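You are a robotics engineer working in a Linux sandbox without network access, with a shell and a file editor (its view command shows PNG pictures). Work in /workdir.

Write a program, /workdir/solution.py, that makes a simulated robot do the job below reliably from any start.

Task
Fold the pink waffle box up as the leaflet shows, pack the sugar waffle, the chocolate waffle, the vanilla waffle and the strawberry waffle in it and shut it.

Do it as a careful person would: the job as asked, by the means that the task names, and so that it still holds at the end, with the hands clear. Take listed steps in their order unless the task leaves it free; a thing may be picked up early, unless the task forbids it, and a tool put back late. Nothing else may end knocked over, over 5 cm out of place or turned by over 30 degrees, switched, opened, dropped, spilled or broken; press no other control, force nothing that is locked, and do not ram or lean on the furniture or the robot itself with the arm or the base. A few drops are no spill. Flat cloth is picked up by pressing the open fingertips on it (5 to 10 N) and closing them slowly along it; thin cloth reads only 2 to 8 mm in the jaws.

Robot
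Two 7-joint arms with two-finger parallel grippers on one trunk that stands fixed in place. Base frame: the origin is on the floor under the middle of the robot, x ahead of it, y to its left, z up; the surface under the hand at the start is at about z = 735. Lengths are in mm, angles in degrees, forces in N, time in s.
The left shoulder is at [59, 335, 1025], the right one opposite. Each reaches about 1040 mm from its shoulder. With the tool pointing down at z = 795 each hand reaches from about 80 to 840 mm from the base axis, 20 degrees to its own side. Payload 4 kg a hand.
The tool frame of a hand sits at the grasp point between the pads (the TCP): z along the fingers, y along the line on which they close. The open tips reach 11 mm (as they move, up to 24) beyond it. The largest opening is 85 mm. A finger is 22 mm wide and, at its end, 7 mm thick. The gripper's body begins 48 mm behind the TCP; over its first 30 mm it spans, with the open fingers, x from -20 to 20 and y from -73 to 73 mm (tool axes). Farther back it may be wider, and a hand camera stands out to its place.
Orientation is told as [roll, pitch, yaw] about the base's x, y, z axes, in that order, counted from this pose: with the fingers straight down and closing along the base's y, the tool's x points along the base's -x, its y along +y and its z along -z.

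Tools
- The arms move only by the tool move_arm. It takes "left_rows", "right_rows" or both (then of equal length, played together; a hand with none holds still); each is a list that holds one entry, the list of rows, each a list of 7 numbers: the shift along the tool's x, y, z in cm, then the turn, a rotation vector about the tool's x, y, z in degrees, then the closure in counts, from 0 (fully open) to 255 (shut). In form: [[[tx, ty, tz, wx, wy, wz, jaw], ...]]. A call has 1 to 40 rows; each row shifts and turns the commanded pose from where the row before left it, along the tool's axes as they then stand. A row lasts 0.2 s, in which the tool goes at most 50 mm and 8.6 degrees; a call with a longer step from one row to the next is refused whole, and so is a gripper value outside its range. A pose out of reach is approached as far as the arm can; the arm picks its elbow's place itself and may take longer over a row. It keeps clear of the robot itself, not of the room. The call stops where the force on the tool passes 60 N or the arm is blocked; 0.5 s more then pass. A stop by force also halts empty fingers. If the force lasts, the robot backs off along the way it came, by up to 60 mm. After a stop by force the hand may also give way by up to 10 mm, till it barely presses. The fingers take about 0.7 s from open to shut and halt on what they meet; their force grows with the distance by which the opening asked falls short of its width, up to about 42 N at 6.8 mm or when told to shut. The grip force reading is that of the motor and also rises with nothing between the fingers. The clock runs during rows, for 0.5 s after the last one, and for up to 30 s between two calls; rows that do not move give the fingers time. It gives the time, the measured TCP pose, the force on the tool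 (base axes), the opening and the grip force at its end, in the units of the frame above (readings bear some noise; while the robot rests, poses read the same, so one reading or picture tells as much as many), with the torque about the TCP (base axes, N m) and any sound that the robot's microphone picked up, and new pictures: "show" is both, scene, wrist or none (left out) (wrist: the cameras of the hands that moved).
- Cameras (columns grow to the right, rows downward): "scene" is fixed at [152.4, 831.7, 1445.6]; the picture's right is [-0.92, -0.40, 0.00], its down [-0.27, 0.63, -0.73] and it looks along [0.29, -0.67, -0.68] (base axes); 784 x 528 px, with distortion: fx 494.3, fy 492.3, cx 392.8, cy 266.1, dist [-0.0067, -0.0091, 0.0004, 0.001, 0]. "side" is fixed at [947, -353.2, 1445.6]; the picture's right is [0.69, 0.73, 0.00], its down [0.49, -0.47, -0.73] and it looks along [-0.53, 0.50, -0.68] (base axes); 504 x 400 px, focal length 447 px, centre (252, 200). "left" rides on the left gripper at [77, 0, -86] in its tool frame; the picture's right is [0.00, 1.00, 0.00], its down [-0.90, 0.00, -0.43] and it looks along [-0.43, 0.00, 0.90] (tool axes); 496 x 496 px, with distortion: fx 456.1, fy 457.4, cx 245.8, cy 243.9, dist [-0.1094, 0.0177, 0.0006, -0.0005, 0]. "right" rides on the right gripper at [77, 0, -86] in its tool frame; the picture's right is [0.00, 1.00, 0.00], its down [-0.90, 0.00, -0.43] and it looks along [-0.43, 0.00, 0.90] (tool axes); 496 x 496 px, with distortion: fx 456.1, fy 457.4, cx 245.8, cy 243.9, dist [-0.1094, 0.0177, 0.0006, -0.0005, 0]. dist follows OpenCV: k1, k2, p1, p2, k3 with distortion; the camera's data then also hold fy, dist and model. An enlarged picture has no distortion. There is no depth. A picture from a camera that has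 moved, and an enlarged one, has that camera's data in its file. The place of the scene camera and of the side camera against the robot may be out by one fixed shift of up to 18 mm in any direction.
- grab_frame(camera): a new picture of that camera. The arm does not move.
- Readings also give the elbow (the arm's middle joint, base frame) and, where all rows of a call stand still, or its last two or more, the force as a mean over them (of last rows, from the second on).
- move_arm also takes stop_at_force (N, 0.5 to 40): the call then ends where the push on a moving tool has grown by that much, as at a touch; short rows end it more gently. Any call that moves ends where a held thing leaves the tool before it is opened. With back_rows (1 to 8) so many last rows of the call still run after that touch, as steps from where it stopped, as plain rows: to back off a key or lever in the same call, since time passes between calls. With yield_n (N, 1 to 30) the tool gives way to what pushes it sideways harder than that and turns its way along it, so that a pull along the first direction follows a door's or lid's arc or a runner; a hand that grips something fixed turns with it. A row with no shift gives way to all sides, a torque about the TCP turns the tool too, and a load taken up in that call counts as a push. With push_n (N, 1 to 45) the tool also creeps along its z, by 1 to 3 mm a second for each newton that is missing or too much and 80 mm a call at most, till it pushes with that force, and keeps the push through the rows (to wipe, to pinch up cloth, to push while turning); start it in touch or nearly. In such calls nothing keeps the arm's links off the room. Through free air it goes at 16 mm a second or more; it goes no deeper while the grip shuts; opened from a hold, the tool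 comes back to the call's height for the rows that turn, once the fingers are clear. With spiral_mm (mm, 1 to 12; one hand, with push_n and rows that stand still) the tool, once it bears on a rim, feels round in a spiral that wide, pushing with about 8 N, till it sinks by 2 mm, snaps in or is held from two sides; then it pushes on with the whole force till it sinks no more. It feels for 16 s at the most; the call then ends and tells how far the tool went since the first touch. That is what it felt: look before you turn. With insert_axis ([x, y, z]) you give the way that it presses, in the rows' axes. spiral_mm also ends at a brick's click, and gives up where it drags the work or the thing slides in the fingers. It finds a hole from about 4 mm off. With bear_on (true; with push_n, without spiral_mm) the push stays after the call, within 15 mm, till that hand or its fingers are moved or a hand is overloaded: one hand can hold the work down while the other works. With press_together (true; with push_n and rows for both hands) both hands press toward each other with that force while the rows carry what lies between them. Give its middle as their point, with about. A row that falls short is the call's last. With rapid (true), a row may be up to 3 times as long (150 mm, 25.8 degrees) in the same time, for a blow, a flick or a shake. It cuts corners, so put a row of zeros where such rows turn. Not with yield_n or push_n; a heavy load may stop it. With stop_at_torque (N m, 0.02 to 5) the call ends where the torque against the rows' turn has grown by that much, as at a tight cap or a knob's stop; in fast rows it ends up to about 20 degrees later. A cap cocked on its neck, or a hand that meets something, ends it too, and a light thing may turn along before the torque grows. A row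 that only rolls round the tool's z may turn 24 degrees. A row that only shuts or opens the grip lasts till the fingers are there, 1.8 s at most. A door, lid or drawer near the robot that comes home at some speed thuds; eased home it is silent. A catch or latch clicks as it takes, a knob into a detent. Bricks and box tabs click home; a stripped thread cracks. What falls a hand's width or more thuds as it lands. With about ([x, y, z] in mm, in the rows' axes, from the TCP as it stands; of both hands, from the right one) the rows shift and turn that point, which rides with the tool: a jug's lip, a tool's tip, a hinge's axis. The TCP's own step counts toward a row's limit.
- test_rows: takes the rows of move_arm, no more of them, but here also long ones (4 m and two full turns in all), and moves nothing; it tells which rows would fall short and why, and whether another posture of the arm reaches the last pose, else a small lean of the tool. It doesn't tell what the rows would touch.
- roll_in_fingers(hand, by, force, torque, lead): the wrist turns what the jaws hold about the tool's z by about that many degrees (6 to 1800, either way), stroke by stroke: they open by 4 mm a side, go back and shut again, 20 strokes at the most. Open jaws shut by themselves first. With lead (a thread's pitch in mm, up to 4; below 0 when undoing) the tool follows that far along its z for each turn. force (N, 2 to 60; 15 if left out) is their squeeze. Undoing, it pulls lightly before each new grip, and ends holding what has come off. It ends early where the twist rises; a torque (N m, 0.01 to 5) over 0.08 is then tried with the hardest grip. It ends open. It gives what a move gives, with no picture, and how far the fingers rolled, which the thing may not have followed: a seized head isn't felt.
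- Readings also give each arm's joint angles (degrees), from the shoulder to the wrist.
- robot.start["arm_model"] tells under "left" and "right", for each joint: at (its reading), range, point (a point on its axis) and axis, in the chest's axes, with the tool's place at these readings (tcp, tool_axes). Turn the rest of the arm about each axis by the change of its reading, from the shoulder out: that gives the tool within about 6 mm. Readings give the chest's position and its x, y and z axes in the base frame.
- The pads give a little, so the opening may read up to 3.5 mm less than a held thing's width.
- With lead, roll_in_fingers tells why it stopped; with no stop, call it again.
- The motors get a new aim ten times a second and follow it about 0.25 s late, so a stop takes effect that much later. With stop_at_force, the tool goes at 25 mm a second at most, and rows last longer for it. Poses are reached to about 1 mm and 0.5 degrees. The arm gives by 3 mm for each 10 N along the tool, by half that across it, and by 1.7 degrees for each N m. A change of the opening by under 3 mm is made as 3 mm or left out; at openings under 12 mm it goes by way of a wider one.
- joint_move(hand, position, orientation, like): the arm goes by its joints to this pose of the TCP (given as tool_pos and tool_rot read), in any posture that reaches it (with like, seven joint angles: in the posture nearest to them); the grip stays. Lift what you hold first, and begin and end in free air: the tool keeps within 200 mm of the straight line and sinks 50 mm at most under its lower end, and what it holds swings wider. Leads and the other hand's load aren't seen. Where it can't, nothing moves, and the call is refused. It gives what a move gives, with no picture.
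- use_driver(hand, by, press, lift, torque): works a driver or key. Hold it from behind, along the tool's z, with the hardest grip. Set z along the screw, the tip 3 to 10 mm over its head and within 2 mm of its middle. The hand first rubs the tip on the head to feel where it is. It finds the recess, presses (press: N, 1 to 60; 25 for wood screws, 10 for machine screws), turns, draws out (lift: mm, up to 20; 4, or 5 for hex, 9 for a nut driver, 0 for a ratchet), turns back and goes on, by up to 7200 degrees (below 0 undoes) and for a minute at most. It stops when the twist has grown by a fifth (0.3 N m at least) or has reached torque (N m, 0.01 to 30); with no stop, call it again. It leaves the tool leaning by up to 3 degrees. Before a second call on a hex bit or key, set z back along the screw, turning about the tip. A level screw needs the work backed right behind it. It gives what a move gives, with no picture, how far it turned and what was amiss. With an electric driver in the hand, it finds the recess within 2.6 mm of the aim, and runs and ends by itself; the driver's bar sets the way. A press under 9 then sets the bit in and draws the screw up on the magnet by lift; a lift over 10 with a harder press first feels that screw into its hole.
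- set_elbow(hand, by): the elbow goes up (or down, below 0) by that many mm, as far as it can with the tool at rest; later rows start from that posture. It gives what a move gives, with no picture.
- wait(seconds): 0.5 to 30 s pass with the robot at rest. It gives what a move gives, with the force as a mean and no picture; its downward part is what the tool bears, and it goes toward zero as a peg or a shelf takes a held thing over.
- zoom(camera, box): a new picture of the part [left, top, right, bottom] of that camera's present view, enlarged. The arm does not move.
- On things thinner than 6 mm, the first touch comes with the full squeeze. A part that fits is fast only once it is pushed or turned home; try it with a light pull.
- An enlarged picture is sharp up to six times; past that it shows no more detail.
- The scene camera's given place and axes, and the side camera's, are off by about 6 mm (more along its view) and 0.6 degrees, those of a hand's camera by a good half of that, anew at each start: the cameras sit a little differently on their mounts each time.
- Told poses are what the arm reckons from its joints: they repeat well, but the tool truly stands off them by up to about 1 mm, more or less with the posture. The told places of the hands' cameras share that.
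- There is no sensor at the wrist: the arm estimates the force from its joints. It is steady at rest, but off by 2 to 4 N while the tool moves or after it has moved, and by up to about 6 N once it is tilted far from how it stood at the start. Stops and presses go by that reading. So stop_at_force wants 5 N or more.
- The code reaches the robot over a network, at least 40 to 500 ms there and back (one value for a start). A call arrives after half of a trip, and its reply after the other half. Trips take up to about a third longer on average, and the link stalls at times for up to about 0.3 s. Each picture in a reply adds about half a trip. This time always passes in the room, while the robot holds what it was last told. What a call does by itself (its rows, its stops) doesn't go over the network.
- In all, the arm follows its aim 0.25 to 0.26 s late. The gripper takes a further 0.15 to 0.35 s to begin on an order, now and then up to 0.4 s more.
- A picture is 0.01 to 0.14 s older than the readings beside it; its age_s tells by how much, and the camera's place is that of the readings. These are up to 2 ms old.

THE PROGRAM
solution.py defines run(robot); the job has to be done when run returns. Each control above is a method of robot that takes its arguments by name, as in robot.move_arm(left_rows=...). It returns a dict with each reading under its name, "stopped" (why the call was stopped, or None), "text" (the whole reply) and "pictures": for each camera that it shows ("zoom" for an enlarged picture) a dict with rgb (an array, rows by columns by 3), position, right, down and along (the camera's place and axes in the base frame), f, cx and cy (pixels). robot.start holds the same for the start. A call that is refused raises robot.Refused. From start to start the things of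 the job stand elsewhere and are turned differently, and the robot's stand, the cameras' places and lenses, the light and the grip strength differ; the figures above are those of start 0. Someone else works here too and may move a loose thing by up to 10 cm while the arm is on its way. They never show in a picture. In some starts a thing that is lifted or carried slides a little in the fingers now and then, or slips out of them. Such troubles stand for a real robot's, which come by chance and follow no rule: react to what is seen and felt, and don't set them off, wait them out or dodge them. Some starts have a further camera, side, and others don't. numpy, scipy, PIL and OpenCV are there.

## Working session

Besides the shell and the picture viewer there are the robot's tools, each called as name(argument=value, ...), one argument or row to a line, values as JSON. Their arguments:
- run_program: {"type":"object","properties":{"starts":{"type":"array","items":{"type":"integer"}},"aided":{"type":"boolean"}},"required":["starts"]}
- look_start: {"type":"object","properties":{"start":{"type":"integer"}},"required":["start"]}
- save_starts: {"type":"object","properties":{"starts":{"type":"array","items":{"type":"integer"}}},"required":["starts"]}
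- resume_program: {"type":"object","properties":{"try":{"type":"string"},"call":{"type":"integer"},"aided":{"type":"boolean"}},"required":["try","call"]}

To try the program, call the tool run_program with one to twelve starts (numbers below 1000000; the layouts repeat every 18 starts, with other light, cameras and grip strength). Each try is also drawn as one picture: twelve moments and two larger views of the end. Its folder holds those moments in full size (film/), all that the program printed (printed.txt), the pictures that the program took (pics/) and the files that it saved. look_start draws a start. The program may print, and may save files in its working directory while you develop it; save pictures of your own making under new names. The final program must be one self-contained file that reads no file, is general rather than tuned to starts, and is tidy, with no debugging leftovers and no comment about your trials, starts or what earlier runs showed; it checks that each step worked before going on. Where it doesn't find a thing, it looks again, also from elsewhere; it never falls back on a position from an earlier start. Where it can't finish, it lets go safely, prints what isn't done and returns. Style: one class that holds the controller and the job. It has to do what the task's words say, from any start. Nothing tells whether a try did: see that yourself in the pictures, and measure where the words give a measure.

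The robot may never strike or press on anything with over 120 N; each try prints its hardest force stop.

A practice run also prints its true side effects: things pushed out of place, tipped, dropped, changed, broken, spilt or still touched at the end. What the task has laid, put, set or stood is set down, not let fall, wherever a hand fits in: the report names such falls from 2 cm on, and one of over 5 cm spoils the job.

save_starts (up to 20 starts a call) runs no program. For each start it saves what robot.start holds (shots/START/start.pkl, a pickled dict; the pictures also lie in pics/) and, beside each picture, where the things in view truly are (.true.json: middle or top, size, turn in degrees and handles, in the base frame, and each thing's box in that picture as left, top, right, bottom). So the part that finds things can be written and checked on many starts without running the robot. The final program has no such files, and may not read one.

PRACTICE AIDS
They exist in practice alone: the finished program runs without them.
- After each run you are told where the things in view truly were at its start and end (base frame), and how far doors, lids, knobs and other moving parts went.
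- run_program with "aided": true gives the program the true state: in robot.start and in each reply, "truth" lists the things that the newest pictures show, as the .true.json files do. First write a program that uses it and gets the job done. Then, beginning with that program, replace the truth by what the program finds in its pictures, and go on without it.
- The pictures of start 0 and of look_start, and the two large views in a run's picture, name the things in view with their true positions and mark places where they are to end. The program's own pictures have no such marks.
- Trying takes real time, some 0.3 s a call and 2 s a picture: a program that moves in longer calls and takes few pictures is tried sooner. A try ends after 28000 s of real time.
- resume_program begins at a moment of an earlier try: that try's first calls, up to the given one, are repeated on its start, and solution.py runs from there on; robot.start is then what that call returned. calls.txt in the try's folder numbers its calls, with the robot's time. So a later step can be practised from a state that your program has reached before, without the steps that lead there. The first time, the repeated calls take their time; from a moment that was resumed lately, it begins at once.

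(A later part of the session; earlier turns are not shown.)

```bash
cd /workdir; wc -l src/*.py solution.py; cat src/d_fold.py
```

```text
   303 src/a_head.py
   183 src/b_arm.py
   259 src/c_see.py
   185 src/d_fold.py
   138 src/dev.py
   100 src/e_lid.py
   153 src/f_pack.py
   165 src/g_job.py
    18 src/z_run.py
  1366 solution.py
  2870 total
    # ---------------------------------------------------------------- folding

    def flap_poses(self, hinge, outward, yaw, opening):
        """Gives a function for the poses of a hand that works on a flap with the sides of its two fingers.

        Its arguments: how far the fingers' near sides stand out from the crease, the height of their tips,
        by how much the first finger is higher than the second, and by how much it is nearer to the crease.
        """
        outward = turn(UP, self.box[2]) @ [*outward, 0.0]
        along = np.cross(UP, outward)
        span = opening + PAD_THICKNESS

        def pose(out, height, higher=0.0, nearer=0.0):
            axes = turn(outward, np.degrees(higher / span)) @ turn(UP, np.degrees(nearer / span)) @ self.axes(yaw)
            point = self.at(*hinge, height) + outward * (out + PAD_HALF_WIDTH)
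            return point - tip_reach(opening) * axes[:, 2], axes

        return pose, outward

    def catch_edge(self, hand, pose, outward, length, opening, push=9.0, height=70.0):
        """Gets the fingers' sides behind the edge of a flap that lies flat on the table.

        One finger bears on the edge and lifts it by friction; then the other, still down on the table,
        takes the edge over well above its tip. Gives the table's height, the edge's distance from the
        crease, and the rows of that handover.
        """
        lead = 5.0
        self.travel(hand, *pose(length + 10, 5.0, -0.8, lead), opening, height)
        free = self.force(hand)
        self.move(hand, [pose(length + 10, -5.0, -0.8, lead)], step=2.5, stop_at_force=6.0)
        floor = self.pose(hand)[0][2] - pose(length + 10, 0.0, -0.8, lead)[0][2] - 0.4
        out = length + lead / 2 - push * GIVE_SIDEWAYS
        self.move(hand, [pose(length + 8, floor, -0.8, lead), pose(out, floor, -0.8, lead)], step=2.5)
        for _ in range(2):
            missing = push - (self.force(hand) - free) @ outward
            if abs(missing) < 2.0:
                break
            out -= np.clip(missing * GIVE_SIDEWAYS, -4, 4)
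            self.move(hand, [pose(out, floor, -0.8, lead)], step=2.5)
        way = [pose(out - 0.4 * t, floor + 3.5 * t, -0.8 + 7 * t, lead) for t in np.linspace(0.25, 1, 4)]
        way += [pose(out - 0.4, floor + 3.5, 6.2, lead * t) for t in np.linspace(0.5, -1, 4)]
        way += [pose(out - 1.0 - 0.5 * t, floor + 3.5 + 2.5 * t, 6.2 * (1 - t), -lead) for t in np.linspace(0.33, 1, 3)]
        return floor, out - lead / 2 + push * GIVE_SIDEWAYS, way

    def fold_flap(self, hand, hinge, outward, length, angle, yaw, opening=70.0, dwell=7.0):
        """Folds a flat flap over to this angle and keeps it there till the crease has set."""
        pose, outward = self.flap_poses(hinge, outward, yaw, opening)
        floor, edge, way = self.catch_edge(hand, pose, outward, length, opening)
        overlap = 9.0
        for a in np.arange(25.0, 86.0, 6.0):
            squeeze = np.interp(a, [25, 45, 85], [6.5, 5.0, 1.0])
            way.append(pose(length * cos(a) + (edge - length) - squeeze, floor + length * sin(a) - overlap))
        radius = length - overlap - 2
        over = [pose(radius * cos(a) + (edge - length) - 1.0 * sin(a), floor + 1 + radius * sin(a) + 0.5 * cos(a))
                for a in np.linspace(92, angle, 2 + int((angle - 92) / 8))]
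        self.move(hand, way + over)
        self.rest(dwell)
        self.move(hand, over[::-2] + [pose(18.0, floor + radius), pose(18.0, floor + length + 12)])

    def fold_ear(self, hand, side, end, axes):
        """Swings an ear inward with one finger, while the other backs its side wall from outside.

        The finger pushes near the ear's tip, so that the wall stays upright and the ear's foot clears the card under it.
        """
        angle = 146.0

        def pose(a, opening, gap=0.0):
            pushing = min(1.0, a / 90.0)
            inward = 40 * sin(a) - (gap + 10.0) * (1 - pushing) - PAD_THICKNESS * (a <= 90) * pushing
            along = 40 * cos(a) + PAD_HALF_WIDTH + 3.0 * (1 - pushing)
            middle = self.at(side * (HALF_X - inward + opening / 2), end * (EAR_Y + along), 17.0)
            return (*self.tip_at(middle, axes, opening), opening)

        def backed(a):
            return max(40 * sin(a) + 2.0, 16.0)

        self.travel(hand, *pose(0.0, 22.0, 14.0), height=70.0)
        way = [pose(a, 22.0) for a in np.linspace(0, 40, 5)] + [pose(40.0, opening) for opening in (29.0, 36.0, 43.0, 50.0, 50.0)]
        way += [pose(a, 50.0) for a in np.linspace(53, 105, 5)]
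        way += [pose(a, backed(a) + 6 * (angle - a) / (angle - 105)) for a in np.linspace(105, angle, 5)[1:]]
        self.move(hand, way)
        self.rest(4.5)
        self.move(hand, [pose(120.0, 50.0), pose(100.0, 50.0), pose(80.0, 50.0), pose(62.0, 50.0)])

    def raise_front(self, hand):
        """Lifts the front wall, with the rim and the inner wall that hang on it, off the table and stands it up."""
        length, opening = WALL + RIM + INNER, 60.0
        pose, outward = self.flap_poses((0, -HALF_Y), (0, -1), -90.0, opening)
        floor, edge, way = self.catch_edge(hand, pose, outward, length, opening, push=7.0)
        for a in np.arange(11.0, 88.0, 4.0):
            radius = np.interp(a, [10, 30], [length - 1, length - 3])
            squeeze = np.interp(a, [10, 45, 85], [5.0, 4.0, 1.0])
            overlap = np.interp(a, [10, 50, 85], [9.0, 11.0, 18.0])
            way.append(pose(radius * cos(a) + (edge - length) - squeeze, floor + radius * sin(a) - overlap))
        self.move(hand, way)
        self.rest(2.0)
        self.move(hand, [pose(40.0, 70.0), pose(100.0, 55.0), pose(115.0, 55.0)], step=20.0)

    def straddle(self, outer, height, opening, lean=0.0):
        """The pose of a hand across the front wall, given the y of its outer finger's pad."""
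        return (*self.tip_at(self.at(0, outer + opening / 2 * cos(lean), height), self.axes(0, -8, lean), opening), opening)

    def roll_front(self, hand, highest=np.inf):
        """Rolls the inner wall over the ears with one finger, till the other has come down outside the front wall."""
        way = [(-196.0, 62.0), (-164.0, 74.0)] + [(-129 + 38 * cos(a) - PAD_THICKNESS, 51 + 33 * sin(a)) for a in np.linspace(95, 0, 9)]
        self.travel(hand, *self.straddle(-236.0, 55.0, 46.0), height=55.0)
        self.move(hand, [self.straddle(y, min(z, highest), 46.0) for y, z in way], step=12.0)

    def regain_front(self, hand):
        """Stands a rolled front wall that has sprung back up again, with one finger over its inner wall."""
        self.travel(hand, *self.straddle(-175.0, 20.0, 40.0, -35.0), height=70.0)
        way = [self.straddle(-125.0, 20.0, 40.0, -35.0), self.straddle(-88.0, 32.0, 40.0, -35.0)]
        self.move(hand, way + [self.straddle(-88.0, 32.0, 40.0, lean) for lean in np.linspace(-30, 0, 7)], step=8.0)

    def pinch_front(self, hand):
        """Pinches the inner wall against the front wall, rising so that its tabs ride over the floor, and then holds it loosely."""
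        outer = -HALF_Y - CARD / 2
        place, axes = self.aim[hand]
        way = [(np.r_[place[:2], self.straddle(outer, 36.0, 46.0)[0][2]], axes), self.straddle(outer, 30.0, 38.0)]
        for _ in range(3):
            if not self.move(hand, way + [self.straddle(outer, 8.0, 38.0)], step=5.0, stop_at_force=22.0):
                raise RuntimeError("the fingers met something at the front wall")
            way = [self.straddle(outer, 8.0, opening) for opening in np.linspace(34.0, TIGHT_PINCH, 7)]
            self.move(hand, way + [self.straddle(outer + 2.0, height, TIGHT_PINCH) for height in (8, 8, 10, 12, 14, 16, 16, 16)])
            if 5.0 < self.reading[hand + "_width"] < 10.5:
                self.pinched = True
                self.move(hand, [self.straddle(outer + 2.0, 9.0, TIGHT_PINCH)] * 2 + [self.straddle(outer, 9.0, LOOSE_PINCH)] * 4)
                return
            way = [self.straddle(outer, 16.0, 38.0)] * 4
        raise RuntimeError("the inner wall did not come round")

    def lock_front(self):
        """Presses the rim down beside the pinch, till the inner wall's two tabs have clicked into their slots; that squares the sides.

        A loose pinch lets the wall sink easily, and a tight one draws the tabs off the slots' edges.
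        """
        self.lift_off(LEFT)
        axes = self.axes(90, 18)
        aside, over = (self.tip_at(self.at(85, y, WALL + 13), axes, 0.0) for y in (60, RIM / 2 - HALF_Y))
        self.travel(LEFT, *aside, 0.0, height=70.0)
        self.move(LEFT, [over] * 2, step=25.0)
        for pinch, force in ((LOOSE_PINCH, 15.0), (LOOSE_PINCH, 25.0), (TIGHT_PINCH, 25.0), (TIGHT_PINCH, 38.0), (LOOSE_PINCH, 38.0)):
            if pinch != self.opening[RIGHT]:
                self.move(RIGHT, [(*self.aim[RIGHT], pinch)] * 4)
            self.move(LEFT, [(over[0] - 36.0 * UP, axes)], step=3.0, stop_at_force=force)
            if self.clicks >= 2:
                break
        self.move(LEFT, [over, aside], step=20.0)
        self.move(RIGHT, [(*self.aim[RIGHT], 30.0)] * 4 + [self.straddle(-97.5, 80.0, 30.0)])
        self.angles.update(dict.fromkeys(("far wall", "near wall", "far front ear", "near front ear"), 89.5))
        if self.clicks < 2:
            raise RuntimeError("the inner wall's tabs have not clicked home")

    def make_wall(self, side):
        self.hold(RIGHT, -70 if side > 0 else 30, 0, self.axes(-90, 0, -20), against=(0 if side > 0 else 3, 0))
        self.fold_flap(LEFT, (side * HALF_X, 0), (side, 0), WALL, 144.0, 0.0, dwell=14.0)

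    def make_ears(self, end):
        """Swings in those of the two ears at this end of the box that are not yet in."""
        if end > 0:
            self.hold(RIGHT, 0, -35, self.axes(-90, 0, -20), push=20.0)
        else:
            self.hold(LEFT, 0, 88, self.axes(0, 10), push=20.0)
        for side, name in ((1, "far"), (-1, "near")):
            if end > 0 and self.angles[name + " back ear"] < 60.0:
                self.fold_ear(LEFT, side, end, self.axes(90))
            if end < 0 and self.angles[name + " front ear"] < 60.0:
                self.fold_ear(RIGHT, side, end, self.axes(-90, 0, -12 if side > 0 else 0))

    def make_front(self):
        self.hold(LEFT, 0, 88, self.axes(0, 10))
        if self.angles["front wall"] < 70.0:
            self.clicks = 0
        if not self.pinched and self.angles["front wall"] < 43.0:
            self.raise_front(RIGHT)
            self.roll_front(RIGHT)
        elif not self.pinched:
            self.roll_front(RIGHT, highest=68.0)
        elif self.angles["front wall"] < 70.0:
            self.regain_front(RIGHT)
        else:
            self.travel(RIGHT, *self.straddle(-97.5, 62.0, 46.0), height=70.0)
        self.pinch_front(RIGHT)
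        self.lock_front()
```

```bash
cd /workdir; cat src/g_job.py; cat sig.py; python3 sig.py 130; cat /tmp/sh.py; ls runs/130_start10011/pics | grep png | tr '\n' ' '
```

```text
    # ---------------------------------------------------------------- room

    def clearance(self, points):
        """For each set of points: the least distance to the leaflet's face and to the tray with its waffles."""
        leaflet, tray = within(self.leaflet, points), np.abs(within(self.tray, points))
        gaps = np.maximum(LEAFLET_SLOPE * leaflet[..., 2] - leaflet[..., 0], np.abs(leaflet[..., 1]) - LEAFLET_HALF_WIDTH - 25.0)
        return np.minimum(gaps, np.max(tray - TRAY - (6.0, 6.0, 18.0), -1)).min(-1)

    def margin(self, step, poses):
        """For each pose of the box: the room that the box and the hands have to spare in this step."""
        margin = self.clearance(placed(poses, self.box_points(floor=0.0)))
        for hand, x, y, z, yaw, lean, opening in STATIONS[step]:
            axes = attitude(yaw, 0.0, lean)
            tcp = np.array([x, y, z]) - tip_reach(opening) * axes[:, 2]
            reach = np.linalg.norm(placed(poses, [tcp - WRIST_TO_TCP * axes[:, 2]])[:, 0] - self.shoulder[hand], axis=1)
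            room = self.clearance(placed(poses, tcp + hand_corners(opening) @ axes.T))
            lever = np.linalg.norm((placed(poses, [[x, y, z]])[:, 0] - self.shoulder[hand])[:, :2], axis=1) * (z == CARD)
            margin = np.min([margin, room, reach - SHORTEST_REACH, LONGEST_REACH - reach, PRESSING_REACH - lever], 0)
        return margin

    def best_place(self, step):
        """A pose for the box that suits this step and as many of the next ones as may be, and has a free way to it."""
        stage, ideal = next(stage for stage in STAGES if step in stage[0])
        poses = np.add(ideal, grid(steps(60.0, 4.0), steps(160.0, 8.0), steps(12.0, 3.0)))
        margins = np.minimum.accumulate([in_batches(poses, lambda some: self.margin(name, some)) for name in stage[stage.index(step):]])
        served = np.sum(margins > 3.0, 0)
        worth = 100.0 * served + np.minimum(margins[np.maximum(served - 1, 0), np.arange(len(poses))], 20.0)
        worth -= np.abs(poses - ideal) @ (0.1, 0.05, 0.7)
        points = self.box_points()
        least = min(self.clearance(placed(self.box, points)), 5.0) - 2.0
        for pose in poses[np.argsort(-worth)[:500]]:
            if self.clearance(placed(np.linspace(self.box, pose, 8), points)).min() > least:
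                return pose
        raise RuntimeError(f"there is no room for the step '{step}'")

    def make_room(self, step):
        """Slides the box to a better place if this step can't be done well where it lies."""
        handle = next((handle for panel, (least, *handle) in HANDLES.items() if self.angles[panel] > least), None)
        ideal = next(ideal for stage, ideal in STAGES if step in stage)
        for _ in range(2 if handle else 0):
            margin = self.margin(step, self.box[None])[0]
            askew = abs(self.box[2]) > 15.0 or self.box[0] < ideal[0] - 40.0
            if margin > 10.0 and not askew:
                return
            goal = self.best_place(step)
            no_better = margin > self.margin(step, goal[None])[0] - 6.0
            if no_better and (not askew or np.all(np.abs(goal - self.box) < (12.0, 25.0, 4.0))):
                return
            if handle[0] == LEFT:
                self.travel(RIGHT, np.array([goal[0] - 20.0, min(goal[1], self.box[1]) - 200.0, TABLE + 190.0]), attitude(-90, 0, -35))
            self.drag(handle, goal)
            self.check()

    # ---------------------------------------------------------------- the job

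    def let_go(self):
        """Frees both hands from whatever they do; a waffle that is still held is set down first."""
        if self.carrying:
            self.carrying = False
            self.shift(RIGHT, (TABLE + LOWEST_HEIGHT + tip_reach(50.0) - self.aim[RIGHT][0][2]) * UP, step=5.0, stop_at_force=7.0)
        for hand in (LEFT, RIGHT):
            if hand in self.relief:
                self.lift_off(hand)
            self.aim[hand] = self.pose(hand)
            self.move(hand, [(*self.aim[hand], min(FULL_OPENING, self.reading[hand + "_width"] + 12.0))])
            self.shift(hand, max(0.0, TABLE + 110.0 - self.aim[hand][0][2]) * UP)

    def stand_back(self):
        """Takes the hands off the box, to where their cameras look down on its body and on its lid."""
        for hand in list(self.relief):
            self.lift_off(hand)
        ways = [(LEFT, self.at(0, 230, 250), self.axes(90, 0, 25)), (RIGHT, self.at(0, -120, 235), self.axes(-90, 0, -35))]
        for hand, *pose in ways[::-1] if within(self.box, self.aim[RIGHT][0])[1] > 50.0 else ways:
            self.travel(hand, *pose, FULL_OPENING)

    def recover(self, trouble):
        """Gets both arms free and into their usual postures after a step has gone wrong."""
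        print(f"Trying again: {trouble}.")
        self.let_go()
        self.stand_back()
        for hand in (LEFT, RIGHT):
            self.swing_to(hand, *self.aim[hand])

    def check(self, expected=()):
        """Looks at the box; tells whether these creases stand within their ranges (least, usual, most)."""
        expected = dict(expected)
        self.angles.update({crease: usual for crease, (_, usual, _) in expected.items()})
        for _ in range(3):
            before = self.box
            self.stand_back()
            views = self.take()
            if self.locate_box(views, list(expected)) and np.linalg.norm(self.box - before) < 60.0:
                self.locate_neighbours(views)
                return all(least <= self.angles[crease] <= most for crease, (least, _, most) in expected.items())
        raise RuntimeError("the box is not to be made out")

    def look_round(self, aside):
        """Views of the blank from all sides, and of the tray and the leaflet beside it."""
        y = min(self.box[1] - 380.0, self.aim[LEFT][0][1] - 260.0) - aside
        self.swing_to(RIGHT, np.array([340.0, y, TABLE + 360.0]), attitude(-10.0))
        self.swing_to(LEFT, self.at(0, 90, 320), attitude(15.0))
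        views = self.take(LEFT, RIGHT)
        for x, y, yaw in ((40, 200, 180), (0, 120, 265)):
            self.travel(LEFT, self.at(x, y, 320), attitude(yaw))
            views += self.take(LEFT)
        self.stand_back()
        views += self.take()
        self.travel(RIGHT, self.at(0, -100, 260), attitude(-170.0, 0.0, -20.0))
        return views + self.take(RIGHT)

    def survey(self):
        """Finds the blank, with its lid toward the left, the tray and the leaflet, and trues the cameras on the blank."""
        views = [make_view(*item) for item in self.robot.start["pictures"].items()]
        for aside in (0.0, 80.0, 160.0):
            views = self.balance(views)
            self.box, _ = self.search(views, "pink", self.patch(views, "pink", 300.0), 170.0, 72.0, self.box_points(), step=18.0)
            self.fit_box(views, reaches=(25.0, 12.0))
            try:
                views = self.balance(views + self.look_round(aside))
                self.true_cameras(views)
                self.locate_neighbours(views)
                found = max(map(self.on_table_colour, views)) < 0.06 and self.tray is not None and self.leaflet is not None
                if found and self.clearance(placed(self.box, self.box_points())) > -60.0:
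                    return
            except RuntimeError as trouble:
                print(f"Looking again: {trouble}.")
            self.mounts = {camera: np.zeros(6) for camera in self.mounts}
            self.tray = self.leaflet = None
            views = self.take()
        raise RuntimeError("the blank, the tray and the leaflet were not all found")

    def fold(self, step, action, expected):
        """Does a step till the box shows its result."""
        for _ in range(4):
            try:
                self.make_room(step)
                action()
                if self.check(expected):
                    return
            except RuntimeError as trouble:
                self.recover(trouble)
                self.check(expected)
        raise RuntimeError(f"the step '{step}' did not succeed")

    def plan(self):
        """The steps of the job: their names, what does them, and the angles at which they leave their creases."""
        square, ear, wing, rolled = (78.0, 86.0, 110.0), (55.0, 88.0, 130.0), (80.0, 90.0, 110.0), (30.0, 90.0, 150.0)
        resting = {"floor": (-10.0, 38.0, 70.0), "back wall": (-10.0, 0.0, 70.0)}
        walls = [("far wall", lambda: self.make_wall(1), {"far wall": square}),
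                 ("near wall", lambda: self.make_wall(-1), {"near wall": square})]
        if self.margin("far wall", self.box[None]) < min(0.0, self.margin("near wall", self.box[None])):
            walls.reverse()
        return walls + [
            ("back ears", lambda: self.make_ears(1), {"far back ear": ear, "near back ear": ear}),
            ("front ears", lambda: self.make_ears(-1), {"far front ear": ear, "near front ear": ear}),
            ("front wall", self.make_front, {"front wall": (82.0, 90.0, 98.0), "rim": rolled, "inner wall": rolled}),
            ("back wall", self.make_back, ON_LID),
            ("far wing", lambda: self.make_wing(1), {**resting, "far wing": wing}),
            ("near wing", lambda: self.make_wing(-1), {**resting, "near wing": wing}),
            ("flap", self.make_flap, {**resting, "flap": (45.0, 60.0, 100.0)}),
            ("setting upright", self.set_upright, ON_FLOOR),
            ("packing", self.pack, {}),
            ("lid", self.shut_lid, {"back wall": (80.0, 88.0, 100.0), "lid": (84.0, 93.0, 130.0), "front wall": (70.0, 90.0, 110.0)}),
        ]
import glob,sys
for d in sorted(glob.glob(f'runs/{sys.argv[1]}_*')):
    L=[l.split() for l in open(d+'/calls.txt')]
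    k=[x[3] for x in L]; t=[float(x[1]) for x in L]; out=[]; last=0
    for i,x in enumerate(k):
        if x=='wait':
            dt=t[i]-t[i-1]; n=min((14,4.5,2,8,7,6,.5),key=lambda v:abs(dt-v-.75))
            out.append({14:'W',4.5:'e',2:'F',8:'B',7:'w',6:'L',.5:'g'}[n]+str(i-last)); last=i
    print(d[-4:],' '.join(out),len(L)-last)
0008 W32 W40 e23 e4 e23 e4 F25 B31 w43 w26 w27 g36 g3 g28 g27 g27 L52 8
0009 W32 W40 e23 e4 e23 e4 F25 B30 w28 w43 w27 g36 g27 g27 g3 g27 L53 8
0010 W32 W41 e23 e4 e23 e4 F25 B30 w43 w27 w27 g37 g27 g27 g27 L52 8
0011 W33 W40 e23 e4 e38 e4 e23 e23 F26 B31 w43 w27 w27 g36 g27 g27 g27 L54 8
0012 W32 W40 e24 e4 e23 e4 F26 B31 w28 w42 w27 g37 g28 g27 g51 L52 8
0013 W32 W40 e38 e4 e23 e4 F26 B31 w43 w42 w27 g36 g27 g27 g27 L53 8
0014 W33 W40 e24 e4 e23 e4 F25 B30 w43 w28 w27 g36 g27 g28 g3 g3 g49 g3 L53 8
0015 W32 W41 e23 e4 e23 e4 F25 B30 w43 w27 w27 g36 g27 g3 g28 g27 L55 8
0016 W32 9
7016 W32 W40 e23 e4 e23 e4 F25 B31 w43 w42 w28 g36 g27 g27 g27 L53 8
7017 W32 W40 e23 e4 e23 e4 F26 B31 w43 w27 w27 g36 g27 g27 g27 L53 8
8010  31
import sys
from PIL import Image, ImageDraw
d=sys.argv[1]; names=sys.argv[3:]; cols=int(sys.argv[2])
ims=[]
for n in names:
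    im=Image.open(f'{d}/pics/{n}.png').convert('RGB'); im=im.resize((int(im.width*400/im.height),400)) ; ImageDraw.Draw(im).text((4,4),n,fill=(255,255,0)); ims.append(im)
w=max(i.width for i in ims)
S=Image.new('RGB',(w*cols,400*((len(ims)+cols-1)//cols)))
for k,i in enumerate(ims): S.paste(i,(w*(k%cols),400*(k//cols)))
S.save('/tmp/sheet.png')
000_left.png 000_right.png 000_scene.png 000_side.png 004_left.png 005_right.png 008_left.png 010_left.png 014_scene.png 015_right.png 016_left.png 017_side.png 019_right.png 022_scene.png 023_right.png 024_left.png 025_side.png 030_scene.png 031_right.png 032_left.png 033_side.png 048_scene.png 049_right.png 050_left.png 051_side.png 055_scene.png 056_right.png 057_left.png 058_side.png 066_scene.png 067_right.png 068_left.png 069_side.png 071_scene.png 072_right.png 073_left.png 074_side.png 079_scene.png 080_right.png 081_left.png 082_side.png 096_scene.png 097_right.png 098_left.png 099_side.png 101_scene.png 102_right.png 103_left.png 104_side.png 108_scene.png 109_right.png 110_left.png 111_side.png 126_scene.png 127_right.png 128_left.png 129_side.png 132_scene.png 133_right.png 134_left.png 135_side.png 142_scene.png 143_right.png 144_left.png 145_side.png 147_scene.png 148_right.png 149_left.png 150_side.png 154_scene.png 155_right.png 156_left.png 157_side.png 171_scene.png 172_right.png 173_left.png 174_side.png 176_scene.png 177_right.png 178_left.png 179_side.png 183_scene.png 184_right.png 185_left.png 186_side.png 195_scene.png 196_right.png 197_left.png 198_side.png 200_scene.png 201_right.png 202_left.png 203_side.png 207_scene.png 208_right.png 209_left.png 210_side.png 219_scene.png 220_right.png 221_left.png 222_side.png 224_scene.png 225_right.png 226_left.png 227_side.png 231_scene.png 232_right.png 233_left.png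 234_side.png 258_scene.png 259_right.png 260_left.png 261_side.png 264_scene.png 265_right.png 266_left.png 267_side.png 280_scene.png 281_right.png 282_left.png 283_side.png 286_scene.png 287_right.png 288_left.png 289_side.png 295_scene.png 296_right.png 297_left.png 298_side.png 301_scene.png 302_right.png 303_left.png 304_side.png 308_scene.png 309_right.png 310_left.png 311_side.png 323_scene.png 324_right.png 325_left.png 326_side.png 329_scene.png 330_right.png 331_left.png 332_side.png 336_scene.png 337_right.png 338_left.png 339_side.png 351_scene.png 352_right.png 353_left.png 354_side.png 357_scene.png 358_right.png 359_left.png 360_side.png 364_scene.png 365_right.png 366_left.png 367_side.png 379_scene.png 380_right.png 381_left.png 382_side.png 385_scene.png 386_right.png 387_left.png 388_side.png 395_scene.png 396_right.png 397_left.png 398_side.png 400_right.png 402_right.png 404_right.png 406_right.png 411_scene.png 412_right.png 413_left.png 414_side.png 417_scene.png 418_right.png 419_left.png 420_side.png 421_right.png 427_right.png 429_right.png 431_right.png 433_right.png 438_scene.png 439_right.png 440_left.png 441_side.png 444_scene.png 445_right.png 446_left.png 447_side.png 448_right.png 454_right.png 456_right.png 458_right.png 460_right.png 465_scene.png 466_right.png 467_left.png 468_side.png 471_scene.png 472_right.png 473_left.png 474_side.png 475_right.png 481_right.png 483_right.png 485_right.png 487_right.png 492_scene.png 493_right.png 494_left.png 495_side.png 498_scene.png 499_right.png 500_left.png 501_side.png 502_right.png 508_right.png 511_scene.png 512_right.png 513_left.png 514_side.png 516_scene.png 517_right.png 518_left.png 519_side.png 523_scene.png 524_right.png 525_left.png 526_side.png 550_scene.png 551_right.png 552_left.png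 553_side.png 
```

```bash
cd /workdir; cut -c1-170 runs/130_start10011/calls.txt | sed -n 30,125p; diff src_v12/d_fold.py src/d_fold.py
```

```text
30 54.3 s move_arm
31 56.2 s move_arm
32 57.2 s move_arm
33 64.1 s move_arm
34 79.2 s wait
35 81.6 s move_arm
36 83.8 s move_arm
37 87.7 s move_arm
38 90.6 s move_arm
39 90.9 s grab_frame
40 91.4 s grab_frame
41 91.9 s grab_frame
42 92.4 s grab_frame
43 96.7 s move_arm
44 99.8 s move_arm
45 100.1 s grab_frame
46 100.6 s grab_frame
47 101.2 s grab_frame
48 101.7 s grab_frame
49 103.4 s move_arm
50 106.0 s move_arm
51 109.9 s move_arm
52 113.1 s move_arm
53 115.2 s move_arm
54 115.5 s grab_frame
55 116.0 s grab_frame
56 116.5 s grab_frame
57 117.0 s grab_frame
58 120.0 s move_arm
59 120.4 s grab_frame
60 121.0 s grab_frame
61 121.5 s grab_frame
62 122.0 s grab_frame
63 123.9 s move_arm
64 125.5 s move_arm
65 127.0 s move_arm
66 127.5 s grab_frame
67 128.0 s grab_frame
68 128.5 s grab_frame
69 129.1 s grab_frame
70 134.4 s move_arm
71 136.2 s move_arm
72 138.5 s move_arm
73 145.4 s move_arm
74 160.4 s wait
75 162.6 s move_arm
76 164.6 s move_arm
77 169.2 s move_arm
78 171.8 s move_arm
79 172.1 s grab_frame
80 172.7 s grab_frame
81 173.2 s grab_frame
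82 173.7 s grab_frame
83 176.6 s move_arm
84 177.0 s grab_frame
85 177.5 s grab_frame
86 178.1 s grab_frame
87 178.6 s grab_frame
88 180.5 s move_arm
89 182.1 s move_arm
90 183.6 s move_arm
91 183.9 s grab_frame
92 184.4 s grab_frame
93 184.9 s grab_frame
94 185.5 s grab_frame
95 188.8 s move_arm
96 194.2 s move_arm
97 199.9 s wait
98 201.5 s move_arm
99 204.6 s move_arm
100 209.4 s move_arm
101 214.8 s wait
102 216.4 s move_arm
103 218.5 s move_arm
104 221.9 s move_arm
105 224.2 s move_arm
106 224.5 s grab_frame
107 225.0 s grab_frame
108 225.6 s grab_frame
109 226.1 s grab_frame
110 229.8 s move_arm
111 232.4 s move_arm
112 232.8 s grab_frame
113 233.3 s grab_frame
114 233.8 s grab_frame
115 234.3 s grab_frame
116 236.0 s move_arm
117 238.7 s move_arm
118 242.1 s move_arm
119 245.2 s move_arm
120 247.1 s move_arm
121 247.4 s grab_frame
122 248.0 s grab_frame
123 248.5 s grab_frame
124 248.9 s grab_frame
125 253.7 s move_arm
61c61,64
<         """Swings an ear inward with one finger, while the other backs its side wall from outside."""
---
>         """Swings an ear inward with one finger, while the other backs its side wall from outside.
> 
>         The finger pushes near the ear's tip, so that the wall stays upright and the ear's foot clears the card under it.
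>         """
67c70
<             along = 40 * cos(a) + PAD_HALF_WIDTH * pushing
---
>             along = 40 * cos(a) + PAD_HALF_WIDTH + 3.0 * (1 - pushing)
75,76c78,79
<         way = [pose(a, 22.0) for a in (0.0, 15.0, 30.0)] + [pose(30.0, opening) for opening in (29.0, 36.0, 43.0, 50.0, 50.0)]
<         way += [pose(a, 50.0) for a in np.linspace(45, 105, 5)]
---
>         way = [pose(a, 22.0) for a in np.linspace(0, 40, 5)] + [pose(40.0, opening) for opening in (29.0, 36.0, 43.0, 50.0, 50.0)]
>         way += [pose(a, 50.0) for a in np.linspace(53, 105, 5)]
```

```bash
cd /workdir; python3 /tmp/sh.py runs/130_start10011 3 155_right 172_right 196_right 220_right 171_scene 195_scene; cut -c1-200 runs/130_start10011/calls.txt | sed -n 132,200p | awk '{printf "%s ", $0; if (NR%4==0) print ""}'
```

```text
132 260.6 s move_arm 133 260.9 s grab_frame 134 261.4 s grab_frame 135 261.9 s grab_frame 
136 262.6 s grab_frame 137 265.9 s move_arm 138 271.0 s move_arm 139 276.4 s wait 
140 278.3 s move_arm 141 281.2 s move_arm 142 285.9 s move_arm 143 291.2 s wait 
144 293.0 s move_arm 145 294.8 s move_arm 146 299.1 s move_arm 147 301.8 s move_arm 
148 302.4 s grab_frame 149 302.9 s grab_frame 150 303.4 s grab_frame 151 303.9 s grab_frame 
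152 309.1 s move_arm 153 309.4 s grab_frame 154 310.0 s grab_frame 155 310.5 s grab_frame 
156 311.2 s grab_frame 157 313.2 s move_arm 158 314.9 s move_arm 159 316.3 s move_arm 
160 316.7 s grab_frame 161 317.2 s grab_frame 162 317.7 s grab_frame 163 318.2 s grab_frame 
164 321.2 s move_arm 165 326.4 s move_arm 166 331.8 s wait 167 333.4 s move_arm 
168 335.5 s move_arm 169 339.8 s move_arm 170 342.4 s move_arm 171 342.8 s grab_frame 
172 343.3 s grab_frame 173 343.8 s grab_frame 174 344.4 s grab_frame 175 349.4 s move_arm 
176 349.7 s grab_frame 177 350.2 s grab_frame 178 350.7 s grab_frame 179 351.2 s grab_frame 
180 353.2 s move_arm 181 354.9 s move_arm 182 356.3 s move_arm 183 356.6 s grab_frame 
184 357.2 s grab_frame 185 357.7 s grab_frame 186 358.2 s grab_frame 187 361.2 s move_arm 
188 365.9 s move_arm 189 371.2 s wait 190 372.9 s move_arm 191 374.8 s move_arm 
192 379.0 s move_arm 193 381.9 s move_arm 194 382.2 s grab_frame 195 382.7 s grab_frame 
196 383.2 s grab_frame 197 383.7 s grab_frame 198 388.6 s move_arm 199 389.0 s grab_frame 
200 389.5 s grab_frame 
```

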